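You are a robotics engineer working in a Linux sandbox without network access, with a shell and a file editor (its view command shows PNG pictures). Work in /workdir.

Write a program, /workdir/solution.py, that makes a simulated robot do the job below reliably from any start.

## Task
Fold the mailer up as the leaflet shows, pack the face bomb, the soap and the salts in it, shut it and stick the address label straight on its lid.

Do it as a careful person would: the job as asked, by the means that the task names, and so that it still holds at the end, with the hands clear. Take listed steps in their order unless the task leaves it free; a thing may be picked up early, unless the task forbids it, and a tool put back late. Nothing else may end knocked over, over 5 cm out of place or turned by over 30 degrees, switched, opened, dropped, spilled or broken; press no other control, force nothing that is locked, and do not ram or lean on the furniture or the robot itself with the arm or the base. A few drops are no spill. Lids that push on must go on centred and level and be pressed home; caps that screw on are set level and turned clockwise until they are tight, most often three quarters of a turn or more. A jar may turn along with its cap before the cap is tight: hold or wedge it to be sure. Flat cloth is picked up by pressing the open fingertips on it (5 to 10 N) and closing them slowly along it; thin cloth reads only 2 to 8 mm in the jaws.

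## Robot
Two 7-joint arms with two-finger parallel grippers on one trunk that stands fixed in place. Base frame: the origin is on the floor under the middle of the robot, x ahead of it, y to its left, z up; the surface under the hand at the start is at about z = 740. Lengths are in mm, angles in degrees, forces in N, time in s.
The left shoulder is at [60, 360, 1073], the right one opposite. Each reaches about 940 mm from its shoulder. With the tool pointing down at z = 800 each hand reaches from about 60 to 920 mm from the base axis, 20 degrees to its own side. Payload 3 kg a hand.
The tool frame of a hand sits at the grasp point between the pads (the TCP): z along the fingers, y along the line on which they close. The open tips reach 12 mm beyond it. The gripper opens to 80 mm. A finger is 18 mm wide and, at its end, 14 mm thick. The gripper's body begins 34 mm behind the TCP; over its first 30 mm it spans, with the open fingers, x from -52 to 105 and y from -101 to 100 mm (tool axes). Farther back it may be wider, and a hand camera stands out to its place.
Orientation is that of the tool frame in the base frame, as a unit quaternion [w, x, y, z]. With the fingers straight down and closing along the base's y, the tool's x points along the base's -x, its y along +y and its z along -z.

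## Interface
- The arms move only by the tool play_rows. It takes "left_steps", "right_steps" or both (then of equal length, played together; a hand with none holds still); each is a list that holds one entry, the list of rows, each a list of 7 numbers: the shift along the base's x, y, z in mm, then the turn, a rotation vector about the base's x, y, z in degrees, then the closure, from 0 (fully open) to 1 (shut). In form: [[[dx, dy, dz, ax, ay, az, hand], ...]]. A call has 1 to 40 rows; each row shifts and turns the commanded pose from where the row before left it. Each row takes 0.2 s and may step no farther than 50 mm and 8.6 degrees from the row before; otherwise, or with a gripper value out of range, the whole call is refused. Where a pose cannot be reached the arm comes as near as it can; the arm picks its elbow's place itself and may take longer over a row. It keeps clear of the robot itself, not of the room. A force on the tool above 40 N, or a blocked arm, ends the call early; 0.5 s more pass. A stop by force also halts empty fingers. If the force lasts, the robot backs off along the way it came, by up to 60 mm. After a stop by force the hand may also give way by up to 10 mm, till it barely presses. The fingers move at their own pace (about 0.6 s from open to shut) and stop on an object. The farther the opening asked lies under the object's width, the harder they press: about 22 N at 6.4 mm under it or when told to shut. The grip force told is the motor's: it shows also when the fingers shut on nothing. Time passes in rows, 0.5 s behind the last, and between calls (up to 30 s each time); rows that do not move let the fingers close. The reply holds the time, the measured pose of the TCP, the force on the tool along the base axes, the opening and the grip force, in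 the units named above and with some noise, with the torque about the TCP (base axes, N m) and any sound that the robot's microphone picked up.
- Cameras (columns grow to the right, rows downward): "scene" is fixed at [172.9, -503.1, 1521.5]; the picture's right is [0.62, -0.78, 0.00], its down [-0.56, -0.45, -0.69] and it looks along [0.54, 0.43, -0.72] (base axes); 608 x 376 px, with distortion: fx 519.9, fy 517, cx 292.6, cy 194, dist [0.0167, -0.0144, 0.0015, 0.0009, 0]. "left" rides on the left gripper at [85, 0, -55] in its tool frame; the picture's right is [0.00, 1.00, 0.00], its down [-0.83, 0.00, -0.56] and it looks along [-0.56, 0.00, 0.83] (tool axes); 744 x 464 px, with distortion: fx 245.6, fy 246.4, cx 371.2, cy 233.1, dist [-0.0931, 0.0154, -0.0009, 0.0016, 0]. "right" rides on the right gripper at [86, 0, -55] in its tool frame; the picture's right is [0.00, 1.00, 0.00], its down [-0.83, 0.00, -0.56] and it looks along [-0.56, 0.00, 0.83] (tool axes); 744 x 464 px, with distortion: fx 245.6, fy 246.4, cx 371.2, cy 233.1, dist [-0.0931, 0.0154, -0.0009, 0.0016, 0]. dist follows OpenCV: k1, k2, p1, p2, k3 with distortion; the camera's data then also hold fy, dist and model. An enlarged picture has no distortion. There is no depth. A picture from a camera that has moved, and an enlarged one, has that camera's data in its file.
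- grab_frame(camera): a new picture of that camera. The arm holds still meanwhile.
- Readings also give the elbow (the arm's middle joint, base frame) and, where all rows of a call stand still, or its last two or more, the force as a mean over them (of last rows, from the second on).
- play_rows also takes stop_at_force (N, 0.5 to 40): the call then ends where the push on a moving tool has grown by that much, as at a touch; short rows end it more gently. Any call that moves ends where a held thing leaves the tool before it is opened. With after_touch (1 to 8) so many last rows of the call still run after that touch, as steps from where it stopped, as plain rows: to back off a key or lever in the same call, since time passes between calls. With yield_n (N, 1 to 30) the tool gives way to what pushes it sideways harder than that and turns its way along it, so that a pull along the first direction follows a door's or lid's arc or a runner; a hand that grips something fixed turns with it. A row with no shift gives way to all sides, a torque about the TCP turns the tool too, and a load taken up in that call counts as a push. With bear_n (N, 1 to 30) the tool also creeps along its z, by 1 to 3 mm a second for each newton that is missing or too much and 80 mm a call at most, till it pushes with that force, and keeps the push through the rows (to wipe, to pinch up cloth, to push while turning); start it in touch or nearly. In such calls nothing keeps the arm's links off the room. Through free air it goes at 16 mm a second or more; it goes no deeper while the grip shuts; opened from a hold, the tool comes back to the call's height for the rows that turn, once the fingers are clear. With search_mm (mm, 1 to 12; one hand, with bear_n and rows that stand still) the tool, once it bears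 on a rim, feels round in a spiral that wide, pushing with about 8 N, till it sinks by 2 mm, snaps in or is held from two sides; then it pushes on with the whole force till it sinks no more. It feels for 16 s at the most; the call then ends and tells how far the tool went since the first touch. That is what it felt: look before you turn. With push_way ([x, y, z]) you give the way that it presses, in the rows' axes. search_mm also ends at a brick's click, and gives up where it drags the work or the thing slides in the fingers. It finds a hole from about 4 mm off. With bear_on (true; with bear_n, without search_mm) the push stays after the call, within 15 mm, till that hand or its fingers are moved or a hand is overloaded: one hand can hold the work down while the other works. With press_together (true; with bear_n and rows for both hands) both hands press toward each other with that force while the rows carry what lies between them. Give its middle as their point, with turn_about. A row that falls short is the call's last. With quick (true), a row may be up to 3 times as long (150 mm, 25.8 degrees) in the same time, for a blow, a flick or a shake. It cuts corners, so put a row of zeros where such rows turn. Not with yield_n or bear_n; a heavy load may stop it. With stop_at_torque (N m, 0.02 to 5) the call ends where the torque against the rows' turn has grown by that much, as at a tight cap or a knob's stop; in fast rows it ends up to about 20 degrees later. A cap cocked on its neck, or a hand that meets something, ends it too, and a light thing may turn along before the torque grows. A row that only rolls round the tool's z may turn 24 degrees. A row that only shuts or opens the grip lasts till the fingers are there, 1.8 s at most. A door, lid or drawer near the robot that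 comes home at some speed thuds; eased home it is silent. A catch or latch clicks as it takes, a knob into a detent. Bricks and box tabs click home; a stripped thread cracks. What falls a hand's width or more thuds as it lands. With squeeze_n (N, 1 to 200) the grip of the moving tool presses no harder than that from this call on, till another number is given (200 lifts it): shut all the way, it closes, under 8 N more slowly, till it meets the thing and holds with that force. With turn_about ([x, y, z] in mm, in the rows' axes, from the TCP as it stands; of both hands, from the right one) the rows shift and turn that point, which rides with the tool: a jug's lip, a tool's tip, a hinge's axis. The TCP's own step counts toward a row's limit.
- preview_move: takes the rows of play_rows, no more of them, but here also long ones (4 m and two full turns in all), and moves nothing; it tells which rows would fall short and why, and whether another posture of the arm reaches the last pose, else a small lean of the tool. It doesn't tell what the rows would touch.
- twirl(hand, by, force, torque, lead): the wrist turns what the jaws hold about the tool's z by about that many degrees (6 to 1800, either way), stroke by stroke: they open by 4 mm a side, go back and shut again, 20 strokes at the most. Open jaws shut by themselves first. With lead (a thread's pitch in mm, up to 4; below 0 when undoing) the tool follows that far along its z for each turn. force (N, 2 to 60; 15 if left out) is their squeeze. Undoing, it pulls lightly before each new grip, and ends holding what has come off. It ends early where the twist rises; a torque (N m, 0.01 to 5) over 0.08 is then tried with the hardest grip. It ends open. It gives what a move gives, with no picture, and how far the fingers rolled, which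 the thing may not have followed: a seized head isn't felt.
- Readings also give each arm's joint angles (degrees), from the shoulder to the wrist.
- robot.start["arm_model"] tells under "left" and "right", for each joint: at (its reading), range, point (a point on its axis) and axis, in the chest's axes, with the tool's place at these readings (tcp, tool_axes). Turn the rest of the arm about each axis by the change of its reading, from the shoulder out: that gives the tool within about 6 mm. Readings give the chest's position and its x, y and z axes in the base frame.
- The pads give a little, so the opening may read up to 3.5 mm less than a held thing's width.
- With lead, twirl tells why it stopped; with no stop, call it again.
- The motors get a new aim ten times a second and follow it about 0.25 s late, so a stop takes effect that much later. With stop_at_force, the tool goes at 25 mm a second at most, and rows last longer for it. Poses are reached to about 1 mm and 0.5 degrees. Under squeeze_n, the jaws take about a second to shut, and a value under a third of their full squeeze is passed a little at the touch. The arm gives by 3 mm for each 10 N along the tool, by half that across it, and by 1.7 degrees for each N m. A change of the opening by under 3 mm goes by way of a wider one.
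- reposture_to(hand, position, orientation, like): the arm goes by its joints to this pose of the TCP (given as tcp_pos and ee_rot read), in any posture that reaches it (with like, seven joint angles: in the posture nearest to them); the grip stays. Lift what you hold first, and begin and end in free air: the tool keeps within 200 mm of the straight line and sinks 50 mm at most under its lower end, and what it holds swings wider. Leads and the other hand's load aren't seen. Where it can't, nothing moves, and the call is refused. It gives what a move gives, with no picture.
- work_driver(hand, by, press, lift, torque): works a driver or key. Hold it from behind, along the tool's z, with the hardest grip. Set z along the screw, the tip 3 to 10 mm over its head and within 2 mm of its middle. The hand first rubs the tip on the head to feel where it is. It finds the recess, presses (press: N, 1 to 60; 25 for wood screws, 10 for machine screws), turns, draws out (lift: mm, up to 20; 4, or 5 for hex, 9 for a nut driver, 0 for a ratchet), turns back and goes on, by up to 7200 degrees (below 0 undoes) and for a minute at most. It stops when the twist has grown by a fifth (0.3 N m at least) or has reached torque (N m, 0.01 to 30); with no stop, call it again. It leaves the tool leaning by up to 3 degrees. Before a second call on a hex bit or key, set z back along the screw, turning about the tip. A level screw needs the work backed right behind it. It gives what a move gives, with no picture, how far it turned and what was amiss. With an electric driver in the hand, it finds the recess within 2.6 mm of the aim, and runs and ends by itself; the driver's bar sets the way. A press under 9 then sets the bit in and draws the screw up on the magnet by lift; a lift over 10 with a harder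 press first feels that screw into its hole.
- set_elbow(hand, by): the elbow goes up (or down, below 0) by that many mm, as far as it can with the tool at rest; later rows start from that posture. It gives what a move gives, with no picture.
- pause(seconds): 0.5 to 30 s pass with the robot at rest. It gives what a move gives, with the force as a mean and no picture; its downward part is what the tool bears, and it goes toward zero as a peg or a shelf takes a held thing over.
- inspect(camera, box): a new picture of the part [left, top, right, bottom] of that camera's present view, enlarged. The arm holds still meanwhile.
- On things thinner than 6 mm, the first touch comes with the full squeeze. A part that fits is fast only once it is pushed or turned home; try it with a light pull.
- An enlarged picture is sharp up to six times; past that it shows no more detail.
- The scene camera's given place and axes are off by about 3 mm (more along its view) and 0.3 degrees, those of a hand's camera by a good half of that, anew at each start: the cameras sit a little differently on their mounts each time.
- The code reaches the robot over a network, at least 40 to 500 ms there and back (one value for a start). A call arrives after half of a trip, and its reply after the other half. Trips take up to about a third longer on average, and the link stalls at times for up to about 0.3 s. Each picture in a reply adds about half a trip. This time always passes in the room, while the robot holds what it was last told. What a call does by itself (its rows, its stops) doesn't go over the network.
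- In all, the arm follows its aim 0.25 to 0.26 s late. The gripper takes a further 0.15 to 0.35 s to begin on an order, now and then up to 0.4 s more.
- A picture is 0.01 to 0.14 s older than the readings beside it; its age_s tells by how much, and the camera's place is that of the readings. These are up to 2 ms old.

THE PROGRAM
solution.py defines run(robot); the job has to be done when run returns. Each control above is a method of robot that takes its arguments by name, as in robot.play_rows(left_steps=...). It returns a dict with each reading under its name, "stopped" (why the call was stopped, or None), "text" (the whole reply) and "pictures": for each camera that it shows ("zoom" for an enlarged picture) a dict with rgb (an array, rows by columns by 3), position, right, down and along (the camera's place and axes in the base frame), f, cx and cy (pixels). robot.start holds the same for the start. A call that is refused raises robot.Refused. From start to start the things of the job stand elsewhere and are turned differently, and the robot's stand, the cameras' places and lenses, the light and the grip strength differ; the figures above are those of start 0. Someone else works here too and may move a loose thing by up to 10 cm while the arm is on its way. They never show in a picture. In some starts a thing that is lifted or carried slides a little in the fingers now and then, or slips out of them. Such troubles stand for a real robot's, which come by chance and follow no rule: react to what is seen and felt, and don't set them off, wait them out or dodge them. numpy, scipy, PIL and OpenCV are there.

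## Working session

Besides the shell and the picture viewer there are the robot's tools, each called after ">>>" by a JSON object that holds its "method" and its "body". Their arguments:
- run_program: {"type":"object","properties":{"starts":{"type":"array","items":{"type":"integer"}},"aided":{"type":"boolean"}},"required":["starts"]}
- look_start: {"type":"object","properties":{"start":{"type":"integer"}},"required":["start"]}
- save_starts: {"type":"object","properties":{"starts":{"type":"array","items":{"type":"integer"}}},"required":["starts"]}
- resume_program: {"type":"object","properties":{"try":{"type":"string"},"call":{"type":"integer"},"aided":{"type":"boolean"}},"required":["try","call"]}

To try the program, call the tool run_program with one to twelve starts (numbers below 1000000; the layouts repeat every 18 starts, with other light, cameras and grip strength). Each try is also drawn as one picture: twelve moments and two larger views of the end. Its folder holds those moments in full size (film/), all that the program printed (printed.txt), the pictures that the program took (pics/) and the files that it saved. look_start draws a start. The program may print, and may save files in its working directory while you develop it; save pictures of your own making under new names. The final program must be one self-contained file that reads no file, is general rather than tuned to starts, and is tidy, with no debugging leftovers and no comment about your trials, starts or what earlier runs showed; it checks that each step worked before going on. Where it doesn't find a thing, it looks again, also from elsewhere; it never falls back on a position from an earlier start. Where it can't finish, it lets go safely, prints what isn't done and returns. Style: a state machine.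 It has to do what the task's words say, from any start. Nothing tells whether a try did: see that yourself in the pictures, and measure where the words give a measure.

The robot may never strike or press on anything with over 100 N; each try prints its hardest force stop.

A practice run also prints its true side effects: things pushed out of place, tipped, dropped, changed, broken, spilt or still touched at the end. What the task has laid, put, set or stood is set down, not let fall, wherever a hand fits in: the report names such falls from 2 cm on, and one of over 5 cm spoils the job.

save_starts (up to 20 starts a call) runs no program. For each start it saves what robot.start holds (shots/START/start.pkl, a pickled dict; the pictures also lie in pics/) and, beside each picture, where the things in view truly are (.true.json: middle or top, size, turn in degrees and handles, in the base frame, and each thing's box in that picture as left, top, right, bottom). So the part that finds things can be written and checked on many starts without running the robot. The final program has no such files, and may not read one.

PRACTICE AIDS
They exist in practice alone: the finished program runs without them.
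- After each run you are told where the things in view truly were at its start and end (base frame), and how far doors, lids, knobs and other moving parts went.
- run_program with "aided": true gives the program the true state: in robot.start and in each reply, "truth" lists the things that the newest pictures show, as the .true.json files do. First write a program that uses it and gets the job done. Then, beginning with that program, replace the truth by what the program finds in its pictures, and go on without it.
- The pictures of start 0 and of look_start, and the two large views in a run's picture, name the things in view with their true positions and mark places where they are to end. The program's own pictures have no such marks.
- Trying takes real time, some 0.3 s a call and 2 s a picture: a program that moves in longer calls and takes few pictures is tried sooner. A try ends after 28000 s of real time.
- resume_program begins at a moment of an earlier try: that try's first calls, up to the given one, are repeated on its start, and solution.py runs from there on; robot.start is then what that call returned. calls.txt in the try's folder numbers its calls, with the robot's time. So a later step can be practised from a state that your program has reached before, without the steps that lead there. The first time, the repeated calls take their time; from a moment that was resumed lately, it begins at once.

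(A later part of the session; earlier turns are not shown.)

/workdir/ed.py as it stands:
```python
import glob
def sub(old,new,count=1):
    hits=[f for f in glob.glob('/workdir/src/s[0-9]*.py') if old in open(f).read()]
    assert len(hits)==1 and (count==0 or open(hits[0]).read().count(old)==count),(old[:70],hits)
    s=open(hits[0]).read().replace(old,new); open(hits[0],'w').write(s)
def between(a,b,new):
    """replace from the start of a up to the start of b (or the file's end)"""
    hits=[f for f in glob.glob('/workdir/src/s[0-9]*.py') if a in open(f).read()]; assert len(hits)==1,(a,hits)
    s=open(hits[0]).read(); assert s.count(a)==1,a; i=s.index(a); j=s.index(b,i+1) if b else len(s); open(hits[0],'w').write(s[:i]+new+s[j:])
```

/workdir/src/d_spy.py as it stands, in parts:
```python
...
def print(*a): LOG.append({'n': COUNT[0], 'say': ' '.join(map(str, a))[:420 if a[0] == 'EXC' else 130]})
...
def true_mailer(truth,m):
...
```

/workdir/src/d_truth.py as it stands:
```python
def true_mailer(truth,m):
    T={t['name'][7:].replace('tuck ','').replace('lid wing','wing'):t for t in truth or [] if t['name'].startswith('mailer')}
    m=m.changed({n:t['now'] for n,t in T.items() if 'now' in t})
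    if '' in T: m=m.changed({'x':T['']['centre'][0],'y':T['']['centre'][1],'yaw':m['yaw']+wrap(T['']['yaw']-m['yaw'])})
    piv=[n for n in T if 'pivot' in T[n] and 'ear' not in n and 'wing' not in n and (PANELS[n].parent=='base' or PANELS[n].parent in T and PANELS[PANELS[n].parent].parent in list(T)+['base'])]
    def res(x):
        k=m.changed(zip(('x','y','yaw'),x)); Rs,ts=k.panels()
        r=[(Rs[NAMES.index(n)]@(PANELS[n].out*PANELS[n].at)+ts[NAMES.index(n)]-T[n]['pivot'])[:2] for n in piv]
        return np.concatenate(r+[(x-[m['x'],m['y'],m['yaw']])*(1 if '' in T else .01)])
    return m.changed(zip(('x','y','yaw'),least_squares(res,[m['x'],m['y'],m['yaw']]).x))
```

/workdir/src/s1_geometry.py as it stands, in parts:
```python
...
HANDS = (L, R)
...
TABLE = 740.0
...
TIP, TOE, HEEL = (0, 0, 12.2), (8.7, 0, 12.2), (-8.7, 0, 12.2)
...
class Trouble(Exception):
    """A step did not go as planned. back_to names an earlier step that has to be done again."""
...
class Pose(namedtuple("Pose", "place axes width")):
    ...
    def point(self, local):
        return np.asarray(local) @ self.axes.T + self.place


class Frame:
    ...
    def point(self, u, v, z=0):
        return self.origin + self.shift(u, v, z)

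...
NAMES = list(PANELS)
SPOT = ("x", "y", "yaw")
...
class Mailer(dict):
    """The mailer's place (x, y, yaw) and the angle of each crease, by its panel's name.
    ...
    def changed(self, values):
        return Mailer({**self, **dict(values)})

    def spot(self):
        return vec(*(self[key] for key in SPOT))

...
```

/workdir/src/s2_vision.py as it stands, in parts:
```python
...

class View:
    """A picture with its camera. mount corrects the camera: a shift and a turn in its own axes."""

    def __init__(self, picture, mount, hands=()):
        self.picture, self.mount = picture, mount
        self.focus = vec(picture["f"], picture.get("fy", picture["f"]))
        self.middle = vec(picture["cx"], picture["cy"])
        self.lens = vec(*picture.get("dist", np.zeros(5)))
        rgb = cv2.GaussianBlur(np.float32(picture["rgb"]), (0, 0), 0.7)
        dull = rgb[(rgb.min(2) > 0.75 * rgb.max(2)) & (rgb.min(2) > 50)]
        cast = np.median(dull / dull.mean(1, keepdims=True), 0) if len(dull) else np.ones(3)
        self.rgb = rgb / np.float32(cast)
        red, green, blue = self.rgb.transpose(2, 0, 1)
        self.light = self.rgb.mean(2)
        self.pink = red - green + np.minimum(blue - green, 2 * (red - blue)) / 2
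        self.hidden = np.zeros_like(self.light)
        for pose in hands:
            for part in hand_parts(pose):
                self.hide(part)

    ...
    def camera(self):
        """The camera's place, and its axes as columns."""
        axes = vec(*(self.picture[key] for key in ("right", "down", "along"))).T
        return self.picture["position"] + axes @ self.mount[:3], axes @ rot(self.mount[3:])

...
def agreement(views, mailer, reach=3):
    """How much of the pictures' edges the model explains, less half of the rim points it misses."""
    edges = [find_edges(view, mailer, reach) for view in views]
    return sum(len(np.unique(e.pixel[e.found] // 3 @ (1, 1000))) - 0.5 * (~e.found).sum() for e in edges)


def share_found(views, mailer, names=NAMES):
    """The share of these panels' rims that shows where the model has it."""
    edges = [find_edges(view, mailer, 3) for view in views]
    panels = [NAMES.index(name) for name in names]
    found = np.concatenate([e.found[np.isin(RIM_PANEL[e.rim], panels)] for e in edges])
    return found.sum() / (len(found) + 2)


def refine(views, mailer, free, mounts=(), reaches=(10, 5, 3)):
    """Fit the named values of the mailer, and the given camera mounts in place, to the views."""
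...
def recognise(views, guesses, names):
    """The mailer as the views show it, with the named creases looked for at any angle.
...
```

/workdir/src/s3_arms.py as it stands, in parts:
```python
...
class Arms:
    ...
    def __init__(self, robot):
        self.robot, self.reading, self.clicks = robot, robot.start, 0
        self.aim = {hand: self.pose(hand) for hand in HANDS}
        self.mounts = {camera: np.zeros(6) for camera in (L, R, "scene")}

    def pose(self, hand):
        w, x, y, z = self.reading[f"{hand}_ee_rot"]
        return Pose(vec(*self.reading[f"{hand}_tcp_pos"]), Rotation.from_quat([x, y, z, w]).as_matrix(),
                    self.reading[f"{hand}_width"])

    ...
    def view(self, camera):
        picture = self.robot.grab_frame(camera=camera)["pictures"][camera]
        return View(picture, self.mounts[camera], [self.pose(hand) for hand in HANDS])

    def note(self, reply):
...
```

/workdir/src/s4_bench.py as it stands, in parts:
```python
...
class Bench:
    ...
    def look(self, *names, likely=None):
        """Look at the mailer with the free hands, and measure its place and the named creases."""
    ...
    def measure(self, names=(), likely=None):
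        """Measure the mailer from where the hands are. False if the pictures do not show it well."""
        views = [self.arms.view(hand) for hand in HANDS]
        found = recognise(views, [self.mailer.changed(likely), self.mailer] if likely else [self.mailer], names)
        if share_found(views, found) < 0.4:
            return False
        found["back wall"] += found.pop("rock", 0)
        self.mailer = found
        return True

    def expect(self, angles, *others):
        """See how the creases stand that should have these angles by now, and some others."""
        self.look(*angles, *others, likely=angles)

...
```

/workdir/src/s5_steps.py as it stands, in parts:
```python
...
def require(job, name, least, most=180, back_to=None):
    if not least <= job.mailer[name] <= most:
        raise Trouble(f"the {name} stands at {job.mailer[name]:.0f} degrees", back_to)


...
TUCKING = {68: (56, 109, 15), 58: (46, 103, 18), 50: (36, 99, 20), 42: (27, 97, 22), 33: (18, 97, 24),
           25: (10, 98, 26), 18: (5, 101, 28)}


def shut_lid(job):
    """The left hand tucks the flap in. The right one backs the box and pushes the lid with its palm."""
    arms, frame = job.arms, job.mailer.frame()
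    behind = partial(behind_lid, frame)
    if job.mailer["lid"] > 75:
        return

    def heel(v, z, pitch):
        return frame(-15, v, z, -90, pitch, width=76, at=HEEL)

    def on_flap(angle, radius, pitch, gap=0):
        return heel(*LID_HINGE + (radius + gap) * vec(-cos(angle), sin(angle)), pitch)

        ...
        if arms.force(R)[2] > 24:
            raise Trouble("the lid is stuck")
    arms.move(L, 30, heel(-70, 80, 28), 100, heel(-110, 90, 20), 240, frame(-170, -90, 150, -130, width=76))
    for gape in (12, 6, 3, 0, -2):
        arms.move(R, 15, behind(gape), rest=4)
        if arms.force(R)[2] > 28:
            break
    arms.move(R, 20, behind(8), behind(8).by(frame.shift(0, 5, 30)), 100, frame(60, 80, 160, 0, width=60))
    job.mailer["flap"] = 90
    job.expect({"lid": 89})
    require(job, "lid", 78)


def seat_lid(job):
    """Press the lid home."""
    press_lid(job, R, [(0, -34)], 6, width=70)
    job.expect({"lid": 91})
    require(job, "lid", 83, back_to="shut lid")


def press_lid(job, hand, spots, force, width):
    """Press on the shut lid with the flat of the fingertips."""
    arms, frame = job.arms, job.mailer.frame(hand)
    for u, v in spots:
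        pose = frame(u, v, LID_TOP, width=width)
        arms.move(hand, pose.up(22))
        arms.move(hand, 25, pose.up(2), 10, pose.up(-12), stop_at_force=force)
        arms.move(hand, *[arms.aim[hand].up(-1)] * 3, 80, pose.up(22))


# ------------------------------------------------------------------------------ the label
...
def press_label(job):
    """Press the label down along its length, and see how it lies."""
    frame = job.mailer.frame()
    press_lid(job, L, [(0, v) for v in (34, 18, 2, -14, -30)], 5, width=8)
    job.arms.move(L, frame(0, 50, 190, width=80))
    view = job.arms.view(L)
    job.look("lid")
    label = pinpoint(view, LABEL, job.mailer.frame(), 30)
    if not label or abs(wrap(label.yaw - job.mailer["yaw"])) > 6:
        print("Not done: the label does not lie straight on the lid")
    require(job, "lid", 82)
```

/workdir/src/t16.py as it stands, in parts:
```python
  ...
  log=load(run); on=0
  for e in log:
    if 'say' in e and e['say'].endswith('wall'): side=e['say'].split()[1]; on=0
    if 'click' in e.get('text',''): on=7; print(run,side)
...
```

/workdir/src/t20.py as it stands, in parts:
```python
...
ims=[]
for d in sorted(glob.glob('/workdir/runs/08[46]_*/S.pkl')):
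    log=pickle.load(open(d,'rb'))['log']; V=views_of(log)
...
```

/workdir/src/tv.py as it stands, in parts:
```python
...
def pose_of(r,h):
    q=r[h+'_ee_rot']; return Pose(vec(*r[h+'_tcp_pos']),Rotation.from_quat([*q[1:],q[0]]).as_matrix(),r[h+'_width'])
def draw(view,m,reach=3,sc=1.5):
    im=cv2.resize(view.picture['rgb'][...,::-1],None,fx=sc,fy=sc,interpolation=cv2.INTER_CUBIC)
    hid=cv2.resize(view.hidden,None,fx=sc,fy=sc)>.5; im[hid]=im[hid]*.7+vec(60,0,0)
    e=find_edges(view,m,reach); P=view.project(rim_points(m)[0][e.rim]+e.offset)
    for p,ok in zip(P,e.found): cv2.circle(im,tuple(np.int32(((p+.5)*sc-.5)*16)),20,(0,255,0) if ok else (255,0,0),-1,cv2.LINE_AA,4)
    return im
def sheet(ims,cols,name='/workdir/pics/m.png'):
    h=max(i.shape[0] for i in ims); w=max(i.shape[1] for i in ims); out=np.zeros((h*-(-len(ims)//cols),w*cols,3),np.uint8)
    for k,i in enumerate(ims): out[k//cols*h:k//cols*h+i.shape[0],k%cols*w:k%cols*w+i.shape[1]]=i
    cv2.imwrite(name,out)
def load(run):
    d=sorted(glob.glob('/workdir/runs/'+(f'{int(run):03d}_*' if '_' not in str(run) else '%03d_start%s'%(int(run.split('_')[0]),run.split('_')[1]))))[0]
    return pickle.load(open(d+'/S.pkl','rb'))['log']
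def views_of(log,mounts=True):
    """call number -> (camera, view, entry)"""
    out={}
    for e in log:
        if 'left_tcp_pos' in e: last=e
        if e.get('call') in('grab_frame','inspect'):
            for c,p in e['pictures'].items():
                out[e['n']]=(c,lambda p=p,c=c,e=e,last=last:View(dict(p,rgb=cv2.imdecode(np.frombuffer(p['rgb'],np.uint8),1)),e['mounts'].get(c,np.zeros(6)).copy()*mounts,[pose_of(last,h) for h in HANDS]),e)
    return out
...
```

```bash
cd /workdir; PYTHONPATH=. python3 - <<'E'
from ed import *
sub('''class View:
    """A picture with its camera. mount corrects the camera: a shift and a turn in its own axes."""

    def __init__(self, picture, mount, hands=()):''','''def smoothed(picture):
    return cv2.GaussianBlur(np.float32(picture["rgb"]), (0, 0), 0.7)


def colour_cast(picture):
    """The colour that a picture's grey parts have."""
    rgb = smoothed(picture)
    dull = rgb[(rgb.min(2) > 0.75 * rgb.max(2)) & (rgb.min(2) > 50)]
    return np.median(dull / dull.mean(1, keepdims=True), 0) if len(dull) else np.ones(3)


class View:
    """A picture with its camera. mount corrects the camera: a shift and a turn in its own axes."""

    def __init__(self, picture, mount, cast, hands=()):''')
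sub('''        rgb = cv2.GaussianBlur(np.float32(picture["rgb"]), (0, 0), 0.7)
        dull = rgb[(rgb.min(2) > 0.75 * rgb.max(2)) & (rgb.min(2) > 50)]
        cast = np.median(dull / dull.mean(1, keepdims=True), 0) if len(dull) else np.ones(3)
        self.rgb = rgb / np.float32(cast)
''','''        self.rgb = smoothed(picture) / np.float32(cast)
''')
sub('''        self.mounts = {camera: np.zeros(6) for camera in (L, R, "scene")}
''','''        self.mounts = {hand: np.zeros(6) for hand in HANDS}
        self.casts = {hand: [] for hand in HANDS}
''')
sub('''        return View(picture, self.mounts[camera], [self.pose(hand) for hand in HANDS])
''','''        self.casts[camera].append(colour_cast(picture))
        return View(picture, self.mounts[camera], np.median(self.casts[camera], 0), map(self.pose, HANDS))
''')
s=open('src/tv.py').read()
s=s.replace("    out={}\n    for e in log:","    out={}; dec=lambda p:dict(p,rgb=cv2.imdecode(np.frombuffer(p['rgb'],np.uint8),1)); cast={c:np.median([colour_cast(dec(e['pictures'][c])) for e in [e for e in log if c in (e.get('pictures') or {})][:6]],0) for c in HANDS}\n    for e in log:")
s=s.replace(".copy()*mounts,[",".copy()*mounts,cast[c],[")
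open('src/tv.py','w').write(s)
E
cd src; head -30 t7.py; head -30 t15.py; head -30 t16.py; nproc; for s in 213 215 217; do grep -n pause ../runs/085_start$s/calls.txt | head -3 | tr '\n' ' '; echo; done
```

```text
import sys
from tv import *
prev={}
for e in load(sys.argv[1]):
    for t in e.get('truth') or []:
        if t['name'] in(*GOODS,'order pan','address label'):
            c=vec(*t.get('centre',t.get('top',[0,0,0])))
            if t['name'] in prev and np.abs(c-prev[t['name']]).max()>2: print(e['n'],t['name'],c,t.get('yaw'),end='; '); prev[t['name']]=c
            prev.setdefault(t['name'],c)
import sys
from tv import *
for run in sys.argv[1:]:
  log=load(run)
  for side in HANDS:
    prev=vec(0,0); out=[]; st=''
    for e in log:
        T={t['name']:t for t in e.get('truth') or []}
        a,b=T.get(f'mailer {side} wall top'),T.get(f'mailer {side} inner wall')
        if a and b:
            x=vec(a['now'],b['now'])
            if np.abs(x-prev).max()>1.5 and x[0]>30: out.append('%d %s %.0f/%.0f'%(e['n'],[w for w in e['where'] if w[0] not in('move','move_both','view','<listcomp>','pause')][-1][0][:9],*x)); prev=x
    print(run,side,'; '.join(out))
import sys
from tv import *
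for run in sys.argv[1:]:
  log=load(run); on=0
  for e in log:
    if 'say' in e and e['say'].endswith('wall'): side=e['say'].split()[1]; on=0
    if 'click' in e.get('text',''): on=7; print(run,side)
    if on and 'left_tcp_pos' in e:
        on-=1; T={t['name']:t for t in e.get('truth') or []}; fr=Mailer(e['mailer']).frame()
        print('  ',e['n'],fr.local(pose_of(e,side).point(TIP)),vec(*e.get(side+'_mean force',e[side+'_force']))@fr.axes,e[side+'_width'],e[side+'_finger_force'],[T.get(f'mailer {side} {k}',{}).get('now') for k in('outer wall','wall top','inner wall')])
2
74:74 114.8 s pause 99:99 161.3 s pause 126:126 231.5 s pause 
95:95 180.9 s pause 121:121 253.9 s pause 141:141 306.4 s pause 
84:84 166.9 s pause 113:113 226.9 s pause 138:138 303.6 s pause 
```

```bash
cd /workdir/src; cat > t22.py <<'E'
import sys
from tv import *
for d in sorted(glob.glob('/workdir/runs/08[46]_*/S.pkl')):
    log=pickle.load(open(d,'rb'))['log']; V=views_of(log); out=[]; low=1
    for e in log:
        if 'measure' not in e: continue
        vs=[V[e['n']-1][1](),V[e['n']][1]()]; m=Mailer(e['before'])
        k=recognise(vs,[m.changed(e['likely']),m] if e['likely'] else [m],e['names']); s=share_found(vs,k); k['back wall']+=k.pop('rock',0); a=Mailer(e['after'])
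        if s<low: low,at=s,e['n']
        dv={n:(round(float(a[n]),1),round(float(k[n]),1)) for n in k if abs(k[n]-a[n])>(0.8 if n in SPOT else 2.5)}
        if dv: out.append((e['n'],dv))
    print(d.split('/')[-2],'lowest share %.2f at %d'%(low,at),out,flush=True)
E
nohup python3 t22.py > /tmp/t22.out 2>&1 &
cd ..; cat > solution.py <<'E'
def run(robot):
    s=robot.start
    print({k:s[k] for k in s if 'force' in k or 'tcp' in k})
    for c in ('left','right'):
        r=robot.grab_frame(camera=c)
        print([(t['name'],t.get('now'),t.get('centre')) for t in r['truth'] if t['name'] in('mailer','mailer front wall')])
E
for r in 077 079 080 084 086; do ./log $r s | grep -o "front crease@[0-9]* [^|]*" | cut -c1-110; done
```

```text
front crease@24 F=-1 ;F=8 ;
front crease@34 F=0 ;F=9 ;
front crease@30 F=-1 ;[49 JOLT l r3] F=8 ;
front crease@24 F=1 ;F=9 ;
front crease@24 F=-2 ;F=8 ;
front crease@46 F=-0 ;F=7 ;
front crease@26 F=-1 ;F=7 ;
front crease@36 F=-0 ;[56 JOLT l r3] [59 JOLT l r3] !59 front crease: stopped in row 3 (left hand): the force 
front crease@68 F=9 ;
front crease@26 F=-0 ;F=10 ;
front crease@89 F=-0 ;F=9 ;
front crease@46 F=1 ;[61 JOLT l r4] !64 front crease: the blank's edge has slipped off the fingers 
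front crease@73 F=2 ;F=10 ;
front crease@46 F=0 ;F=8 ;
front crease@69 F=1 ;F=9 ;
front crease@62 F=1 ;F=9 ;
front crease@26 F=1 ;F=9 ;
front crease@59 F=2 ;F=10 ;
front crease@26 F=-1 ;F=8 ;
front crease@38 F=-0 ;F=9 ;
front crease@32 F=1 ;F=10 ;
front crease@26 F=-1 ;F=8 ;
front crease@26 F=-1 ;F=8 ;
front crease@53 F=-0 ;F=7 ;
front crease@26 F=1 ;F=10 ;
front crease@42 F=1 ;F=9 ;
front crease@27 F=-0 ;F=9 ;
front crease@73 F=-1 ;F=8 ;
front crease@24 F=-0 ;F=8 ;
front crease@34 F=1 ;F=10 ;
front crease@30 F=-1 ;F=8 ;
front crease@24 F=-0 ;F=9 ;
front crease@26 F=-1 ;F=8 ;
front crease@47 F=-0 ;F=8 ;
front crease@24 F=1 ;F=9 ;
front crease@40 F=1 ;F=9 ;
front crease@25 F=0 ;F=9 ;
front crease@97 F=1 ;[115 JOLT l r3] F=11 ;
front crease@63 F=-1 ;F=9 ;
front crease@23 F=-1 ;[31 JOLT l r3] F=8 ;
front crease@74 F=1 ;F=9 ;
```

>>> {"method": "resume_program", "body": {"try": "085_start213", "call": 74, "aided": true}}

```text
start 213: the program ran to its end; ended at 115 s after 2 calls; force stops 0; side effects: order box is still touched; order box front is still touched; picture: runs/087_start213/film.png
truly, at the start (base frame, mm): mailer middle [611.0, 29.0, 741.0], turned 151.0 degrees; face bomb middle [425.0, 352.0, 756.0], turned -163.0 degrees; mailer inside top [609.0, 25.0, 743.0], turned 151.0 degrees; soap middle [507.0, 329.0, 754.0], turned -105.0 degrees; salts middle [589.0, 307.0, 755.0], turned -105.0 degrees; address label middle [565.0, -329.0, 815.0], turned -121.0 degrees; order pan middle [507.0, 329.0, 745.0], turned -105.0 degrees; mailer right lid wing middle [436.0, -62.0, 741.0], turned to 0.0 degrees (shut 90.0, open 0.0); mailer lid middle [531.0, -114.0, 741.0], turned to -0.0 degrees (shut 90.0, open 0.0); mailer right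 back ear middle [468.0, 16.0, 741.0], turned to 0.0 degrees (shut 90.0, open 0.0); mailer back wall middle [571.0, -44.0, 741.0], turned to -0.0 degrees (shut 90.0, open 0.0); mailer right inner wall middle [444.0, 123.0, 741.0], turned to 0.0 degrees (shut 90.0, open 0.0); mailer right front ear middle [548.0, 158.0, 741.0], turned to -0.0 degrees (shut 90.0, open 0.0); mailer tuck flap middle [493.0, -182.0, 741.0], turned to -0.0 degrees (shut 90.0, open 0.0); mailer right wall top middle [472.0, 107.0, 741.0], turned to 0.0 degrees (shut 90.0, open 0.0); mailer right outer wall middle [500.0, 91.0, 741.0], turned to -0.0 degrees (shut 90.0, open 0.0)
truly, at the end (base frame, mm): mailer middle [545.0, -14.0, 741.0], turned -94.0 degrees; face bomb middle [425.0, 352.0, 756.0], turned -163.0 degrees; mailer inside top [549.0, -14.0, 743.0], turned -94.0 degrees; soap middle [507.0, 329.0, 754.0], turned -105.0 degrees; salts middle [589.0, 307.0, 755.0], turned -105.0 degrees; mailer front wall middle [463.0, -8.0, 750.0], turned to 18.0 degrees (shut 90.0, open 0.0); mailer back wall middle [628.0, -20.0, 741.0], turned to 0.0 degrees (shut 90.0, open 0.0); mailer right front ear middle [456.0, -127.0, 750.0], turned to 0.1 degrees (shut 90.0, open 0.0); mailer left outer wall middle [553.0, 113.0, 742.0], turned to 0.0 degrees (shut 90.0, open 0.0); mailer left back ear middle [634.0, 99.0, 742.0], turned to 0.4 degrees (shut 90.0, open 0.0); mailer right outer wall middle [536.0, -141.0, 742.0], turned to 0.0 degrees (shut 90.0, open 0.0); mailer lid middle [709.0, -25.0, 742.0], turned to -0.0 degrees (shut 90.0, open 0.0); mailer right back ear middle [618.0, -138.0, 742.0], turned to 0.0 degrees (shut 90.0, open 0.0); mailer left front ear middle [472.0,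 110.0, 750.0], turned to 0.1 degrees (shut 90.0, open 0.0); mailer left wall top middle [555.0, 146.0, 742.0], turned to -0.0 degrees (shut 90.0, open 0.0); mailer right wall top middle [534.0, -173.0, 742.0], turned to -0.0 degrees (shut 90.0, open 0.0)
truly, parts that move: mailer right lid wing turns from 90 (shut) to 0 (open) degrees: 0 at the start, 0 to 0.3 on the way, 0.3 at the end; mailer lid turns from 90 (shut) to 0 (open) degrees: -0 at the start, -0 to 0.1 on the way, -0 at the end; mailer right back ear turns from 90 (shut) to 0 (open) degrees: 0 at the start, 0 to 0.4 on the way, 0 at the end; mailer back wall turns from 90 (shut) to 0 (open) degrees: -0 at the start, -0.1 to -0 on the way, 0 at the end; mailer right inner wall turns from 90 (shut) to 0 (open) degrees: 0 at the start, 0 to 0 on the way, -0 at the end; mailer right front ear turns from 90 (shut) to 0 (open) degrees: -0 at the start, -0 to 0.1 on the way, 0.1 at the end; mailer tuck flap turns from 90 (shut) to 0 (open) degrees: -0 at the start, -0 to 0.3 on the way, 0.3 at the end; mailer right wall top turns from 90 (shut) to 0 (open) degrees: 0 at the start, 0 to 0 on the way, -0 at the end
{'left_tcp_pos': [569.3, -5.4, 757.6], 'left_force': [3.9, -1.2, 22.6], 'left_mean force': [4.34, -0.74, 22.19], 'left_finger_force': 0.0, 'right_tcp_pos': [425.2, -39.2, 771.8], 'right_force': [-9.7, -0.5, -1.3], 'right_mean force': [-9.79, 0.14, -1.06], 'right_finger_force': 31.8}
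[('mailer', None, [545.0, -14.0, 741.0]), ('mailer front wall', 18.0, [463.0, -8.0, 750.0])]
[('mailer', None, [545.0, -14.0, 741.0]), ('mailer front wall', 18.0, [463.0, -8.0, 750.0])]
```

```bash
cd /workdir; ./log 084 s | grep -o "shut lid@.*" | cut -c1-200; cat /tmp/t22.out; awk '$1>325' runs/085_start211/calls.txt | awk '{printf "%s:%s ",$1,substr($4,1,4)}'; ls runs/085_start211/pics/*.png | tail -22 | xargs -n1 basename | tr '\n' ' '
```

```text
shut lid@294 lid=89 ;|seat lid@316 lid=89 ;|peel label@323 |lay label@328  ;!334 DEV slip [0.6 1.8] -0.5 |press label@340 lid=89 ;t=819 cpu=83
shut lid@301 lid=89 ;|seat lid@323 lid=89 ;|peel label@329 |lay label@334  ;!339 DEV slip [1.2 3. ] 0.5 |press label@345 lid=89 ;t=833 cpu=85
shut lid@331 lid=91 ;|seat lid@353 lid=90 ;|peel label@360 |lay label@365  ;!370 DEV slip [-1.2  1.2] 0.0 |press label@376 lid=90 ;t=850 cpu=100
shut lid@307 lid=88 ;|seat lid@329 lid=88 ;|peel label@336 |lay label@341  ;!347 DEV slip [ 0.  -1.2] 0.5 |press label@353 lid=88 ;t=861 cpu=94
shut lid@311 lid=93 ;|seat lid@333 lid=94 ;|peel label@340 |lay label@345  ;!351 DEV slip [-1.9  3.6] 1.0 |press label@357 lid=93 ;t=831 cpu=89
shut lid@340 lid=86 ;|seat lid@362 lid=85 ;|peel label@368 |lay label@373  ;!378 DEV slip [ 1.2 -1.2] 0.0 |press label@384 lid=93 ;t=959 cpu=108
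shut lid@307 lid=86 ;|seat lid@330 lid=87 ;|peel label@336 |lay label@341  ;!346 DEV slip [1.2 0.6] -0.5 |press label@352 lid=86 ;t=932 cpu=92
shut lid@316 lid=89 ;|seat lid@338 lid=88 ;|peel label@344 |lay label@349  ;!354 DEV slip [0.6 1.8] 0.5 |press label@360 lid=89 ;t=844 cpu=85
shut lid@325 lid=88 ;|seat lid@347 lid=88 ;|peel label@354 |lay label@359  ;!365 DEV slip [0.  2.4] 0.0 |press label@371 lid=88 ;t=971 cpu=88
084_start200 lowest share 0.72 at 182 []
084_start201 lowest share 0.68 at 194 []
326:play 327:play 328:play 329:grab 330:grab 331:play 332:play 333:play 334:play 335:play 336:repo 337:grab 338:grab 339:play 340:play 341:play 342:play 343:play 344:play 345:play 346:play 347:play 348:play 349:play 350:play 351:play 352:play 353:play 354:play 355:play 356:play 357:play 358:repo 359:grab 360:grab 361:play 362:play 363:play 364:play 365:repo 366:grab 367:grab 368:play 369:repo 370:grab 371:grab 372:play 373:play 374:play 375:play 376:repo 377:grab 378:grab 379:play 380:grab 381:play 382:play 383:play 384:play 385:repo 386:grab 387:grab 388:play 389:grab 390:play 391:play 392:play 393:play 394:play 395:play 396:play 397:play 398:play 399:play 400:play 401:play 402:play 403:play 404:play 405:play 406:play 407:play 408:play 409:play 410:play 411:play 412:grab 413:play 414:repo 415:repo 416:grab 417:grab 367_right.png 370_left.png 371_right.png 376_left.png 377_right.png 385_left.png 386_right.png 408_left.png 409_right.png 415_left.png 416_right.png 419_left.png 420_right.png 426_left.png 427_right.png 429_right.png 436_left.png 437_right.png 439_left.png 463_left.png 467_left.png 468_right.png 
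```

```bash
cd /workdir/src; cat > t23.py <<'E'
import sys
from tv import *
ims=[]
for d in sorted(glob.glob('/workdir/runs/08[04]_*/S.pkl')):
    log=pickle.load(open(d,'rb'))['log']; V=views_of(log)
    n0=[e['n'] for e in log if e.get('say')=='== peel label'][0]
    e=[e for e in log if 'measure' in e and e['n']<=n0][-1]
    vs=[V[e['n']-1][1](),V[e['n']][1]()]; m=Mailer(e['after']); T=V[e['n']][2].get('truth'); t=true_mailer(T,m) if T else m
    o='%s B%.0f F%.0f oL%.0f oR%.0f |'%(d.split('/')[-2][-3:],m['back wall'],m['front wall'],m['left outer wall'],m['right outer wall'])
    for ch in ({},{'back wall':91,'front wall':86},{**dict.fromkeys(NAMES[1:],90),'front wall':86}):
        k=recognise(vs,[m.changed({**ch,'lid':91})],['lid'])
        o+=' lid %.0f %s %.2f |'%(k['lid'],k.spot()-t.spot(),share_found(vs,k))
    print(o,flush=True)
    if '205' in d: ims=[draw(v,q,sc=2)[180:620,480:1080] for q in (m,k) for v in vs]
sheet(ims,2)
E
python3 t23.py; cat /tmp/t22.out
```

```text
128 B86 F89 oL89 oR92 | lid 88 [-2.8  0.6 -0.1] 0.82 | lid 88 [ 0.4 -0.7 -0.1] 0.91 | lid 85 [ 0.5 -0.1 -0.1] 0.91 |
129 B85 F87 oL89 oR89 | lid 90 [ 0.  -0.3 -0.3] 0.72 | lid 81 [-0.2 -0.4 -0.3] 0.91 | lid 81 [-0.3 -0.2 -0.2] 0.88 |
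130 B87 F87 oL89 oR92 | lid 87 [-0.8 -1.4 -0.2] 0.84 | lid 86 [-0.  -1.7 -0.1] 0.85 | lid 83 [ 0.  -1.3 -0.1] 0.91 |
131 B86 F88 oL89 oR90 | lid 94 [-0.6  0.4  0.2] 0.81 | lid 89 [-0.   0.3  0.2] 0.93 | lid 87 [0.  0.5 0.2] 0.91 |
132 B86 F88 oL89 oR92 | lid 88 [-0.7 -1.1  0.1] 0.76 | lid 88 [ 0.1 -1.3  0.2] 0.90 | lid 86 [ 0.2 -0.6  0.2] 0.91 |
133 B85 F85 oL88 oR91 | lid 89 [ 1.2 -1.  -0.2] 0.73 | lid 84 [ 0.9 -1.  -0.3] 0.93 | lid 86 [ 0.9  0.2 -0.2] 0.90 |
134 B86 F87 oL89 oR93 | lid 88 [-0.5 -1.3 -0.2] 0.78 | lid 81 [-0.3 -1.5 -0.1] 0.86 | lid 84 [ 0.   0.  -0.1] 0.91 |
135 B85 F87 oL89 oR92 | lid 89 [-0.4 -1.1  0. ] 0.70 | lid 88 [-0.1 -1.   0.1] 0.82 | lid 82 [-0.3  0.1  0.1] 0.91 |
136 B85 F85 oL89 oR90 | lid 89 [ 0.8 -0.8 -0.2] 0.71 | lid 84 [ 0.2 -0.9 -0.2] 0.92 | lid 86 [ 0.2 -0.4 -0.2] 0.91 |
137 B89 F87 oL89 oR89 | lid 86 [-0.1  0.5  0.1] 0.92 | lid 89 [0.4 0.5 0.1] 0.93 | lid 87 [0.5 0.6 0.1] 0.92 |
200 B85 F88 oL89 oR90 | lid 89 [-0.  -0.1 -0. ] 0.80 | lid 81 [ 0.7 -0.4  0.1] 0.91 | lid 83 [0.8 0.5 0. ] 0.91 |
201 B85 F86 oL89 oR93 | lid 89 [-0. -0.  0.] 0.70 | lid 81 [-0.6 -0.1 -0. ] 0.87 | lid 82 [-0.6  1.  -0.1] 0.91 |
202 B84 F87 oL89 oR90 | lid 90 [-0. -0.  0.] 0.72 | lid 84 [ 0.  -0.1 -0.1] 0.93 | lid 81 [-0.4  0.4 -0.1] 0.90 |
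203 B86 F87 oL89 oR91 | lid 89 [-0. -0. -0.] 0.74 | lid 89 [-0.1 -0.2 -0.1] 0.92 | lid 85 [ 0.2  0.6 -0. ] 0.92 |
204 B86 F87 oL89 oR90 | lid 93 [ 0.  -0.1 -0. ] 0.88 | lid 86 [ 0.3 -0.1  0. ] 0.91 | lid 82 [-0.1  0.2 -0. ] 0.89 |
205 B88 F87 oL89 oR92 | lid 85 [ 0. -0. -0.] 0.87 | lid 89 [ 0.7 -0.2  0. ] 0.86 | lid 87 [ 0.8  0.9 -0. ] 0.90 |
206 B88 F86 oL89 oR93 | lid 87 [ 0.  0. -0.] 0.84 | lid 84 [-0.1 -0.1  0.1] 0.86 | lid 82 [-0.6  0.5 -0. ] 0.89 |
207 B85 F87 oL89 oR91 | lid 88 [-0.  -0.1 -0. ] 0.75 | lid 81 [ 0.1 -0.   0. ] 0.92 | lid 82 [ 0.2  1.4 -0. ] 0.91 |
208 B86 F86 oL90 oR91 | lid 93 [ 0. -0.  0.] 0.73 | lid 90 [-0.2 -0.1 -0. ] 0.89 | lid 87 [-0.2  0.1 -0. ] 0.90 |
084_start200 lowest share 0.72 at 182 []
084_start201 lowest share 0.68 at 194 []
084_start202 lowest share 0.48 at 189 [(163, {'left wall top': (11.5, 15.8), 'left inner wall': (25.0, 21.2)}), (201, {'y': (-18.5, -17.7)})]
```

View /workdir/pics/m.png

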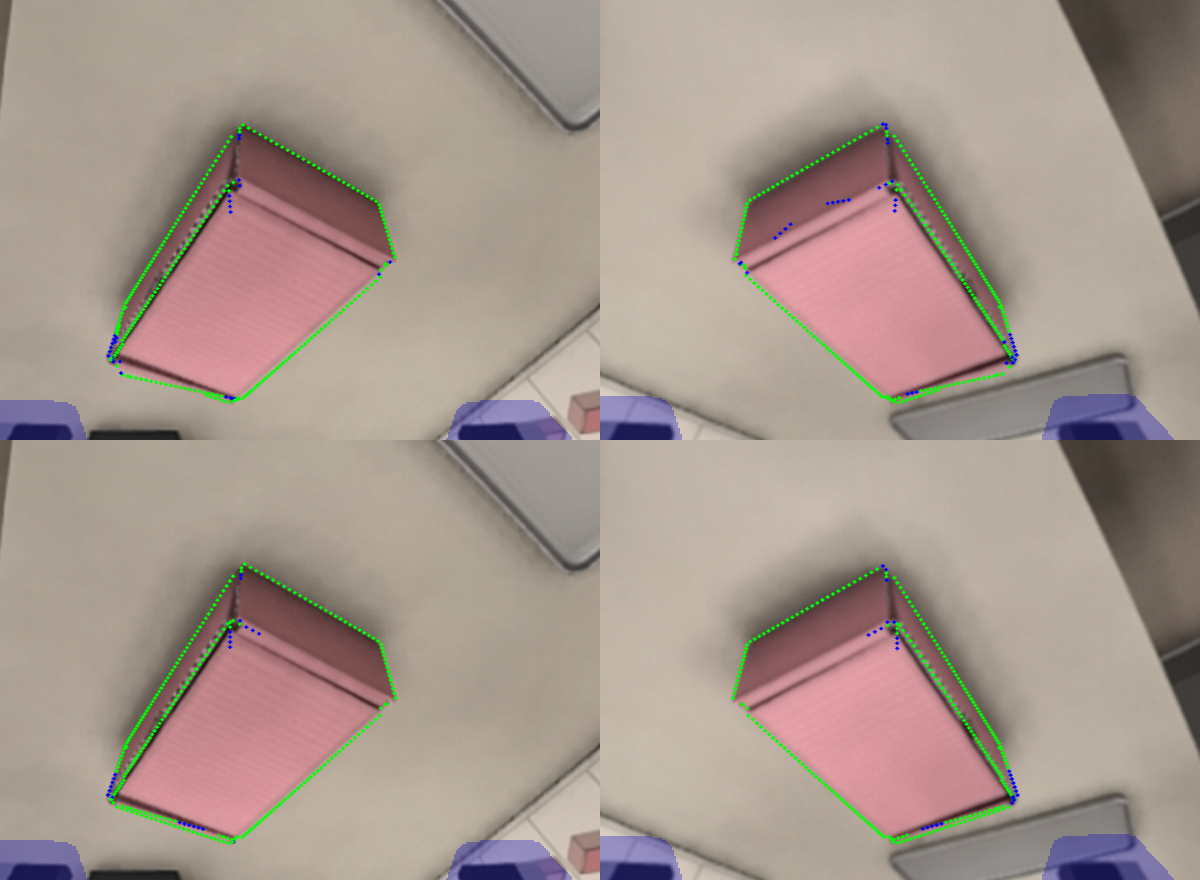

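```bash
cd /workdir/src; cat > t23.py <<'E'
import sys
from tv import *
for d in sorted(glob.glob('/workdir/runs/08[04]_*/S.pkl')):
    log=pickle.load(open(d,'rb'))['log']; V=views_of(log)
    n0=[e['n'] for e in log if e.get('say')=='== press label'][0]
    e=[e for e in log if 'measure' in e and e['n']<=n0][-1]
    vs=[V[e['n']-1][1](),V[e['n']][1]()]; m=Mailer(e['after']); T=V[e['n']][2].get('truth'); t=true_mailer(T,m) if T else m
    k=recognise(vs,[m.changed({**dict.fromkeys(NAMES[1:],90),'front wall':86})],[])
    zs=[(round(float(pose_of(e,R).point(TIP)[2]-TABLE),1),round(e['right_force'][2])) for e in log if 'where' in e and 'seat_lid' in dict(e['where']) and 'press_lid' in dict(e['where']) and e['stopped']]
    print(d.split('/')[-2][-3:],m.spot()-t.spot(),k.spot()-t.spot(),'%.2f'%share_found(vs,k),zs,flush=True)
E
python3 t23.py; cat /tmp/t22.out
```

```text
128 [-2.6  0.5 -0.1] [ 0.6 -0.1 -0.1] 0.91 []
129 [ 0.1 -0.5 -0.3] [ 0.2 -0.5 -0.3] 0.89 []
130 [-0.6 -1.3 -0.1] [ 0.1 -1.3 -0. ] 0.88 []
131 [-0.6  0.4  0.2] [0.  0.4 0.2] 0.93 []
132 [-0.8 -1.2  0.2] [ 0.1 -0.7  0.2] 0.92 []
133 [ 1.3 -1.3 -0.2] [ 0.9 -0.4 -0.3] 0.88 []
134 [-0.6 -1.4 -0.1] [-0.1 -0.7 -0.1] 0.90 []
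135 [-0.2 -0.9  0.1] [ 0.2 -0.   0.1] 0.90 []
136 [ 0.5 -0.4 -0.2] [ 0.1 -0.1 -0.2] 0.89 []
137 [-0.3  0.6  0.2] [0.4 0.8 0.1] 0.91 []
200 [0. 0. 0.] [ 1.   0.3 -0.1] 0.92 [(57.6, 0)]
201 [0. 0. 0.] [-0.3  0.4  0. ] 0.88 [(58.0, 2)]
202 [0. 0. 0.] [0.1 0.4 0. ] 0.92 [(57.7, 0)]
203 [0. 0. 0.] [ 0.1  0.5 -0. ] 0.92 [(57.7, 0)]
204 [0. 0. 0.] [ 0.2  0.1 -0. ] 0.92 [(57.6, 1)]
205 [0. 0. 0.] [0.6 0.5 0. ] 0.90 [(57.8, 0)]
206 [0. 0. 0.] [-0.2  0.4  0.1] 0.88 [(57.7, 0)]
207 [0. 0. 0.] [0.4 0.4 0. ] 0.90 [(57.6, 0)]
208 [0. 0. 0.] [-0.1  0.6  0. ] 0.87 [(57.6, 0)]
084_start200 lowest share 0.72 at 182 []
084_start201 lowest share 0.68 at 194 []
084_start202 lowest share 0.48 at 189 [(163, {'left wall top': (11.5, 15.8), 'left inner wall': (25.0, 21.2)}), (201, {'y': (-18.5, -17.7)})]
```

```bash
cd /workdir; PYTHONPATH=. python3 - <<'E'
from ed import *
sub('''           25: (10, 98, 26), 18: (5, 101, 28)}
''','''           25: (10, 98, 26), 18: (5, 101, 28)}
# The creases of the shut mailer, and the least angle at which a lid is seen whose flap is tucked in.
SHUT, TUCKED = {**dict.fromkeys(NAMES[1:], 90), "front wall": 86}, 75


def check_tucked(job, back_to=None):
    """See that the lid has not sprung open."""
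    job.mailer.update(SHUT)
    job.look("lid")
    require(job, "lid", TUCKED, back_to=back_to)
    job.mailer.update(SHUT)
''')
sub('''job.mailer["lid"] > 75:''','''job.mailer["lid"] >= TUCKED:''')
sub('''    job.mailer["flap"] = 90
    job.expect({"lid": 89})
    require(job, "lid", 78)
''','''    check_tucked(job)
''')
sub('''    job.expect({"lid": 91})
    require(job, "lid", 83, back_to="shut lid")
''','''    check_tucked(job, back_to="shut lid")
''')
sub('''"""Press on the shut lid with the flat of the fingertips."""''','''"""Press on the shut lid with the flat of the fingertips, and feel that it is down."""''')
sub('''stop_at_force=force)
''','''stop_at_force=force)
        if arms.aim[hand].place[2] > pose.place[2] + 2:
            raise Trouble("the lid does not go down")
''')
sub('''    job.look("lid")
    label = pinpoint''','''    check_tucked(job)
    label = pinpoint''')
sub('''on the lid")
    require(job, "lid", 82)''','''on the lid")''')
E
tail -14 src/s5_steps.py; ./lg 084_202 183 192; sleep 420; cat /tmp/t22.out
```

```text
              240, frame(150, -100, 170, -10))
    arms.ease(L, pin.up(40), frame(-30, 0, 120))


def press_label(job):
    """Press the label down along its length, and see how it lies."""
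    frame = job.mailer.frame()
    press_lid(job, L, [(0, v) for v in (34, 18, 2, -14, -30)], 5, width=8)
    job.arms.move(L, frame(0, 50, 190, width=80))
    view = job.arms.view(L)
    check_tucked(job)
    label = pinpoint(view, LABEL, job.mailer.frame(), 30)
    if not label or abs(wrap(label.yaw - job.mailer["yaw"])) > 6:
        print("Not done: the label does not lie straight on the lid")
   seen (546,-18,266) (-32.4,54.7,11.5)
184 side L(-62,-56,32)(-0,-1,3)w3 R(237,-4,109)
185 side L(-69,-59,63)w3 R(238,-4,60)
186 side R(211,-2,60)
187 side L(-62,-57,33)w3 R(183,-4,59)
   seen (544,-19,266) (-33.5,53.9,11.1) oR=38 tR=11 iR=5
190 wall R(95,3,24)w60
191 atch L(-62,-56,33)(3,1,-1)w3 R(94,3,26)(-3,-0,2)w13
192 atch L(-63,-56,33)w3 R(95,4,21)(4,-3,18)w9  click, click
084_start200 lowest share 0.72 at 182 []
084_start201 lowest share 0.68 at 194 []
084_start202 lowest share 0.48 at 189 [(163, {'left wall top': (11.5, 15.8), 'left inner wall': (25.0, 21.2)}), (201, {'y': (-18.5, -17.7)})]
084_start203 lowest share 0.64 at 193 []
084_start204 lowest share 0.53 at 195 [(83, {'x': (540.9, 540.0)})]
084_start205 lowest share 0.48 at 198 []
084_start206 lowest share 0.61 at 155 [(374, {'lid': (86.1, 60.8)})]
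084_start207 lowest share 0.62 at 170 []
084_start208 lowest share 0.66 at 158 []
086_start212 lowest share 0.95 at 147 []
```

```bash
cd /workdir/src; cat > t23.py <<'E'
import sys
from tv import *
SHUT={**dict.fromkeys(NAMES[1:],90),'front wall':86}
for d in sorted(glob.glob('/workdir/runs/0%s_*/S.pkl'%sys.argv[1])):
    log=pickle.load(open(d,'rb'))['log']; V=views_of(log)
    n0=[e['n'] for e in log if e.get('say')=='== shut lid'][0]; o=[]
    for e in [e for e in log if 'measure' in e and e['n']>n0 and e['names']][:5]:
        vs=[V[e['n']-1][1](),V[e['n']][1]()]; m=Mailer(e['before']).changed(SHUT)
        k=recognise(vs,[m],['lid']); q=refine(vs,refine(vs,m,SPOT),SPOT)
        o.append('%.0f %.2f/%.2f %+.0f'%(k['lid'],share_found(vs,k),share_found(vs,q),agreement(vs,k)-agreement(vs,q)))
    print(d.split('/')[-2],' | '.join(o),flush=True)
E
python3 t23.py '8[34]' > /tmp/a.out & python3 t23.py '[78][90]' > /tmp/b.out; wait; cat /tmp/a.out /tmp/b.out; tail -3 /tmp/t22.out
```

```text
083_start130 36 0.77/0.63 +109 | 54 0.62/0.56 +52 | 53 0.65/0.58 +46 | 54 0.62/0.56 +40 | 53 0.65/0.59 +50
084_start200 82 0.90/0.92 -15 | 82 0.91/0.90 +3 | 84 0.90/0.88 +8
084_start201 85 0.91/0.93 -4 | 85 0.92/0.89 +13 | 81 0.88/0.88 -16
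084_start202 85 0.91/0.93 -1 | 81 0.90/0.93 -10 | 85 0.91/0.92 -7
084_start203 83 0.90/0.93 -6 | 85 0.91/0.93 -4 | 84 0.91/0.89 +3
084_start204 85 0.90/0.92 -12 | 84 0.91/0.90 +8 | 85 0.90/0.91 -8
084_start205 82 0.89/0.92 -8 | 87 0.90/0.90 -2 | 84 0.91/0.88 +16
084_start206 85 0.89/0.87 +0 | 82 0.89/0.87 +4 | 84 0.90/0.86 +4
084_start207 85 0.91/0.88 +8 | 82 0.91/0.88 +8 | 84 0.92/0.88 +14
084_start208 83 0.92/0.91 +2 | 87 0.89/0.89 +6 | 85 0.91/0.88 +8
086_start213 lowest share 0.94 at 114 []
086_start215 lowest share 0.94 at 23 []
086_start217 lowest share 0.95 at 122 []Traceback (most recent call last):
  File "/workdir/src/t23.py", line 6, in <module>
    n0=[e['n'] for e in log if e.get('say')=='== shut lid'][0]; o=[]
       ~~~~~~~~~~~~~~~~~~~~~~~~~~~~~~~~~~~~~~~~~~~~~~~~~~~~^^^
IndexError: list index out of range
```

```bash
cd /workdir; PYTHONPATH=. python3 - <<'E'
from ed import *
sub('"front wall": 86}, 75','"front wall": 86}, 70')
E
./mk
```

```text
(no output)
```

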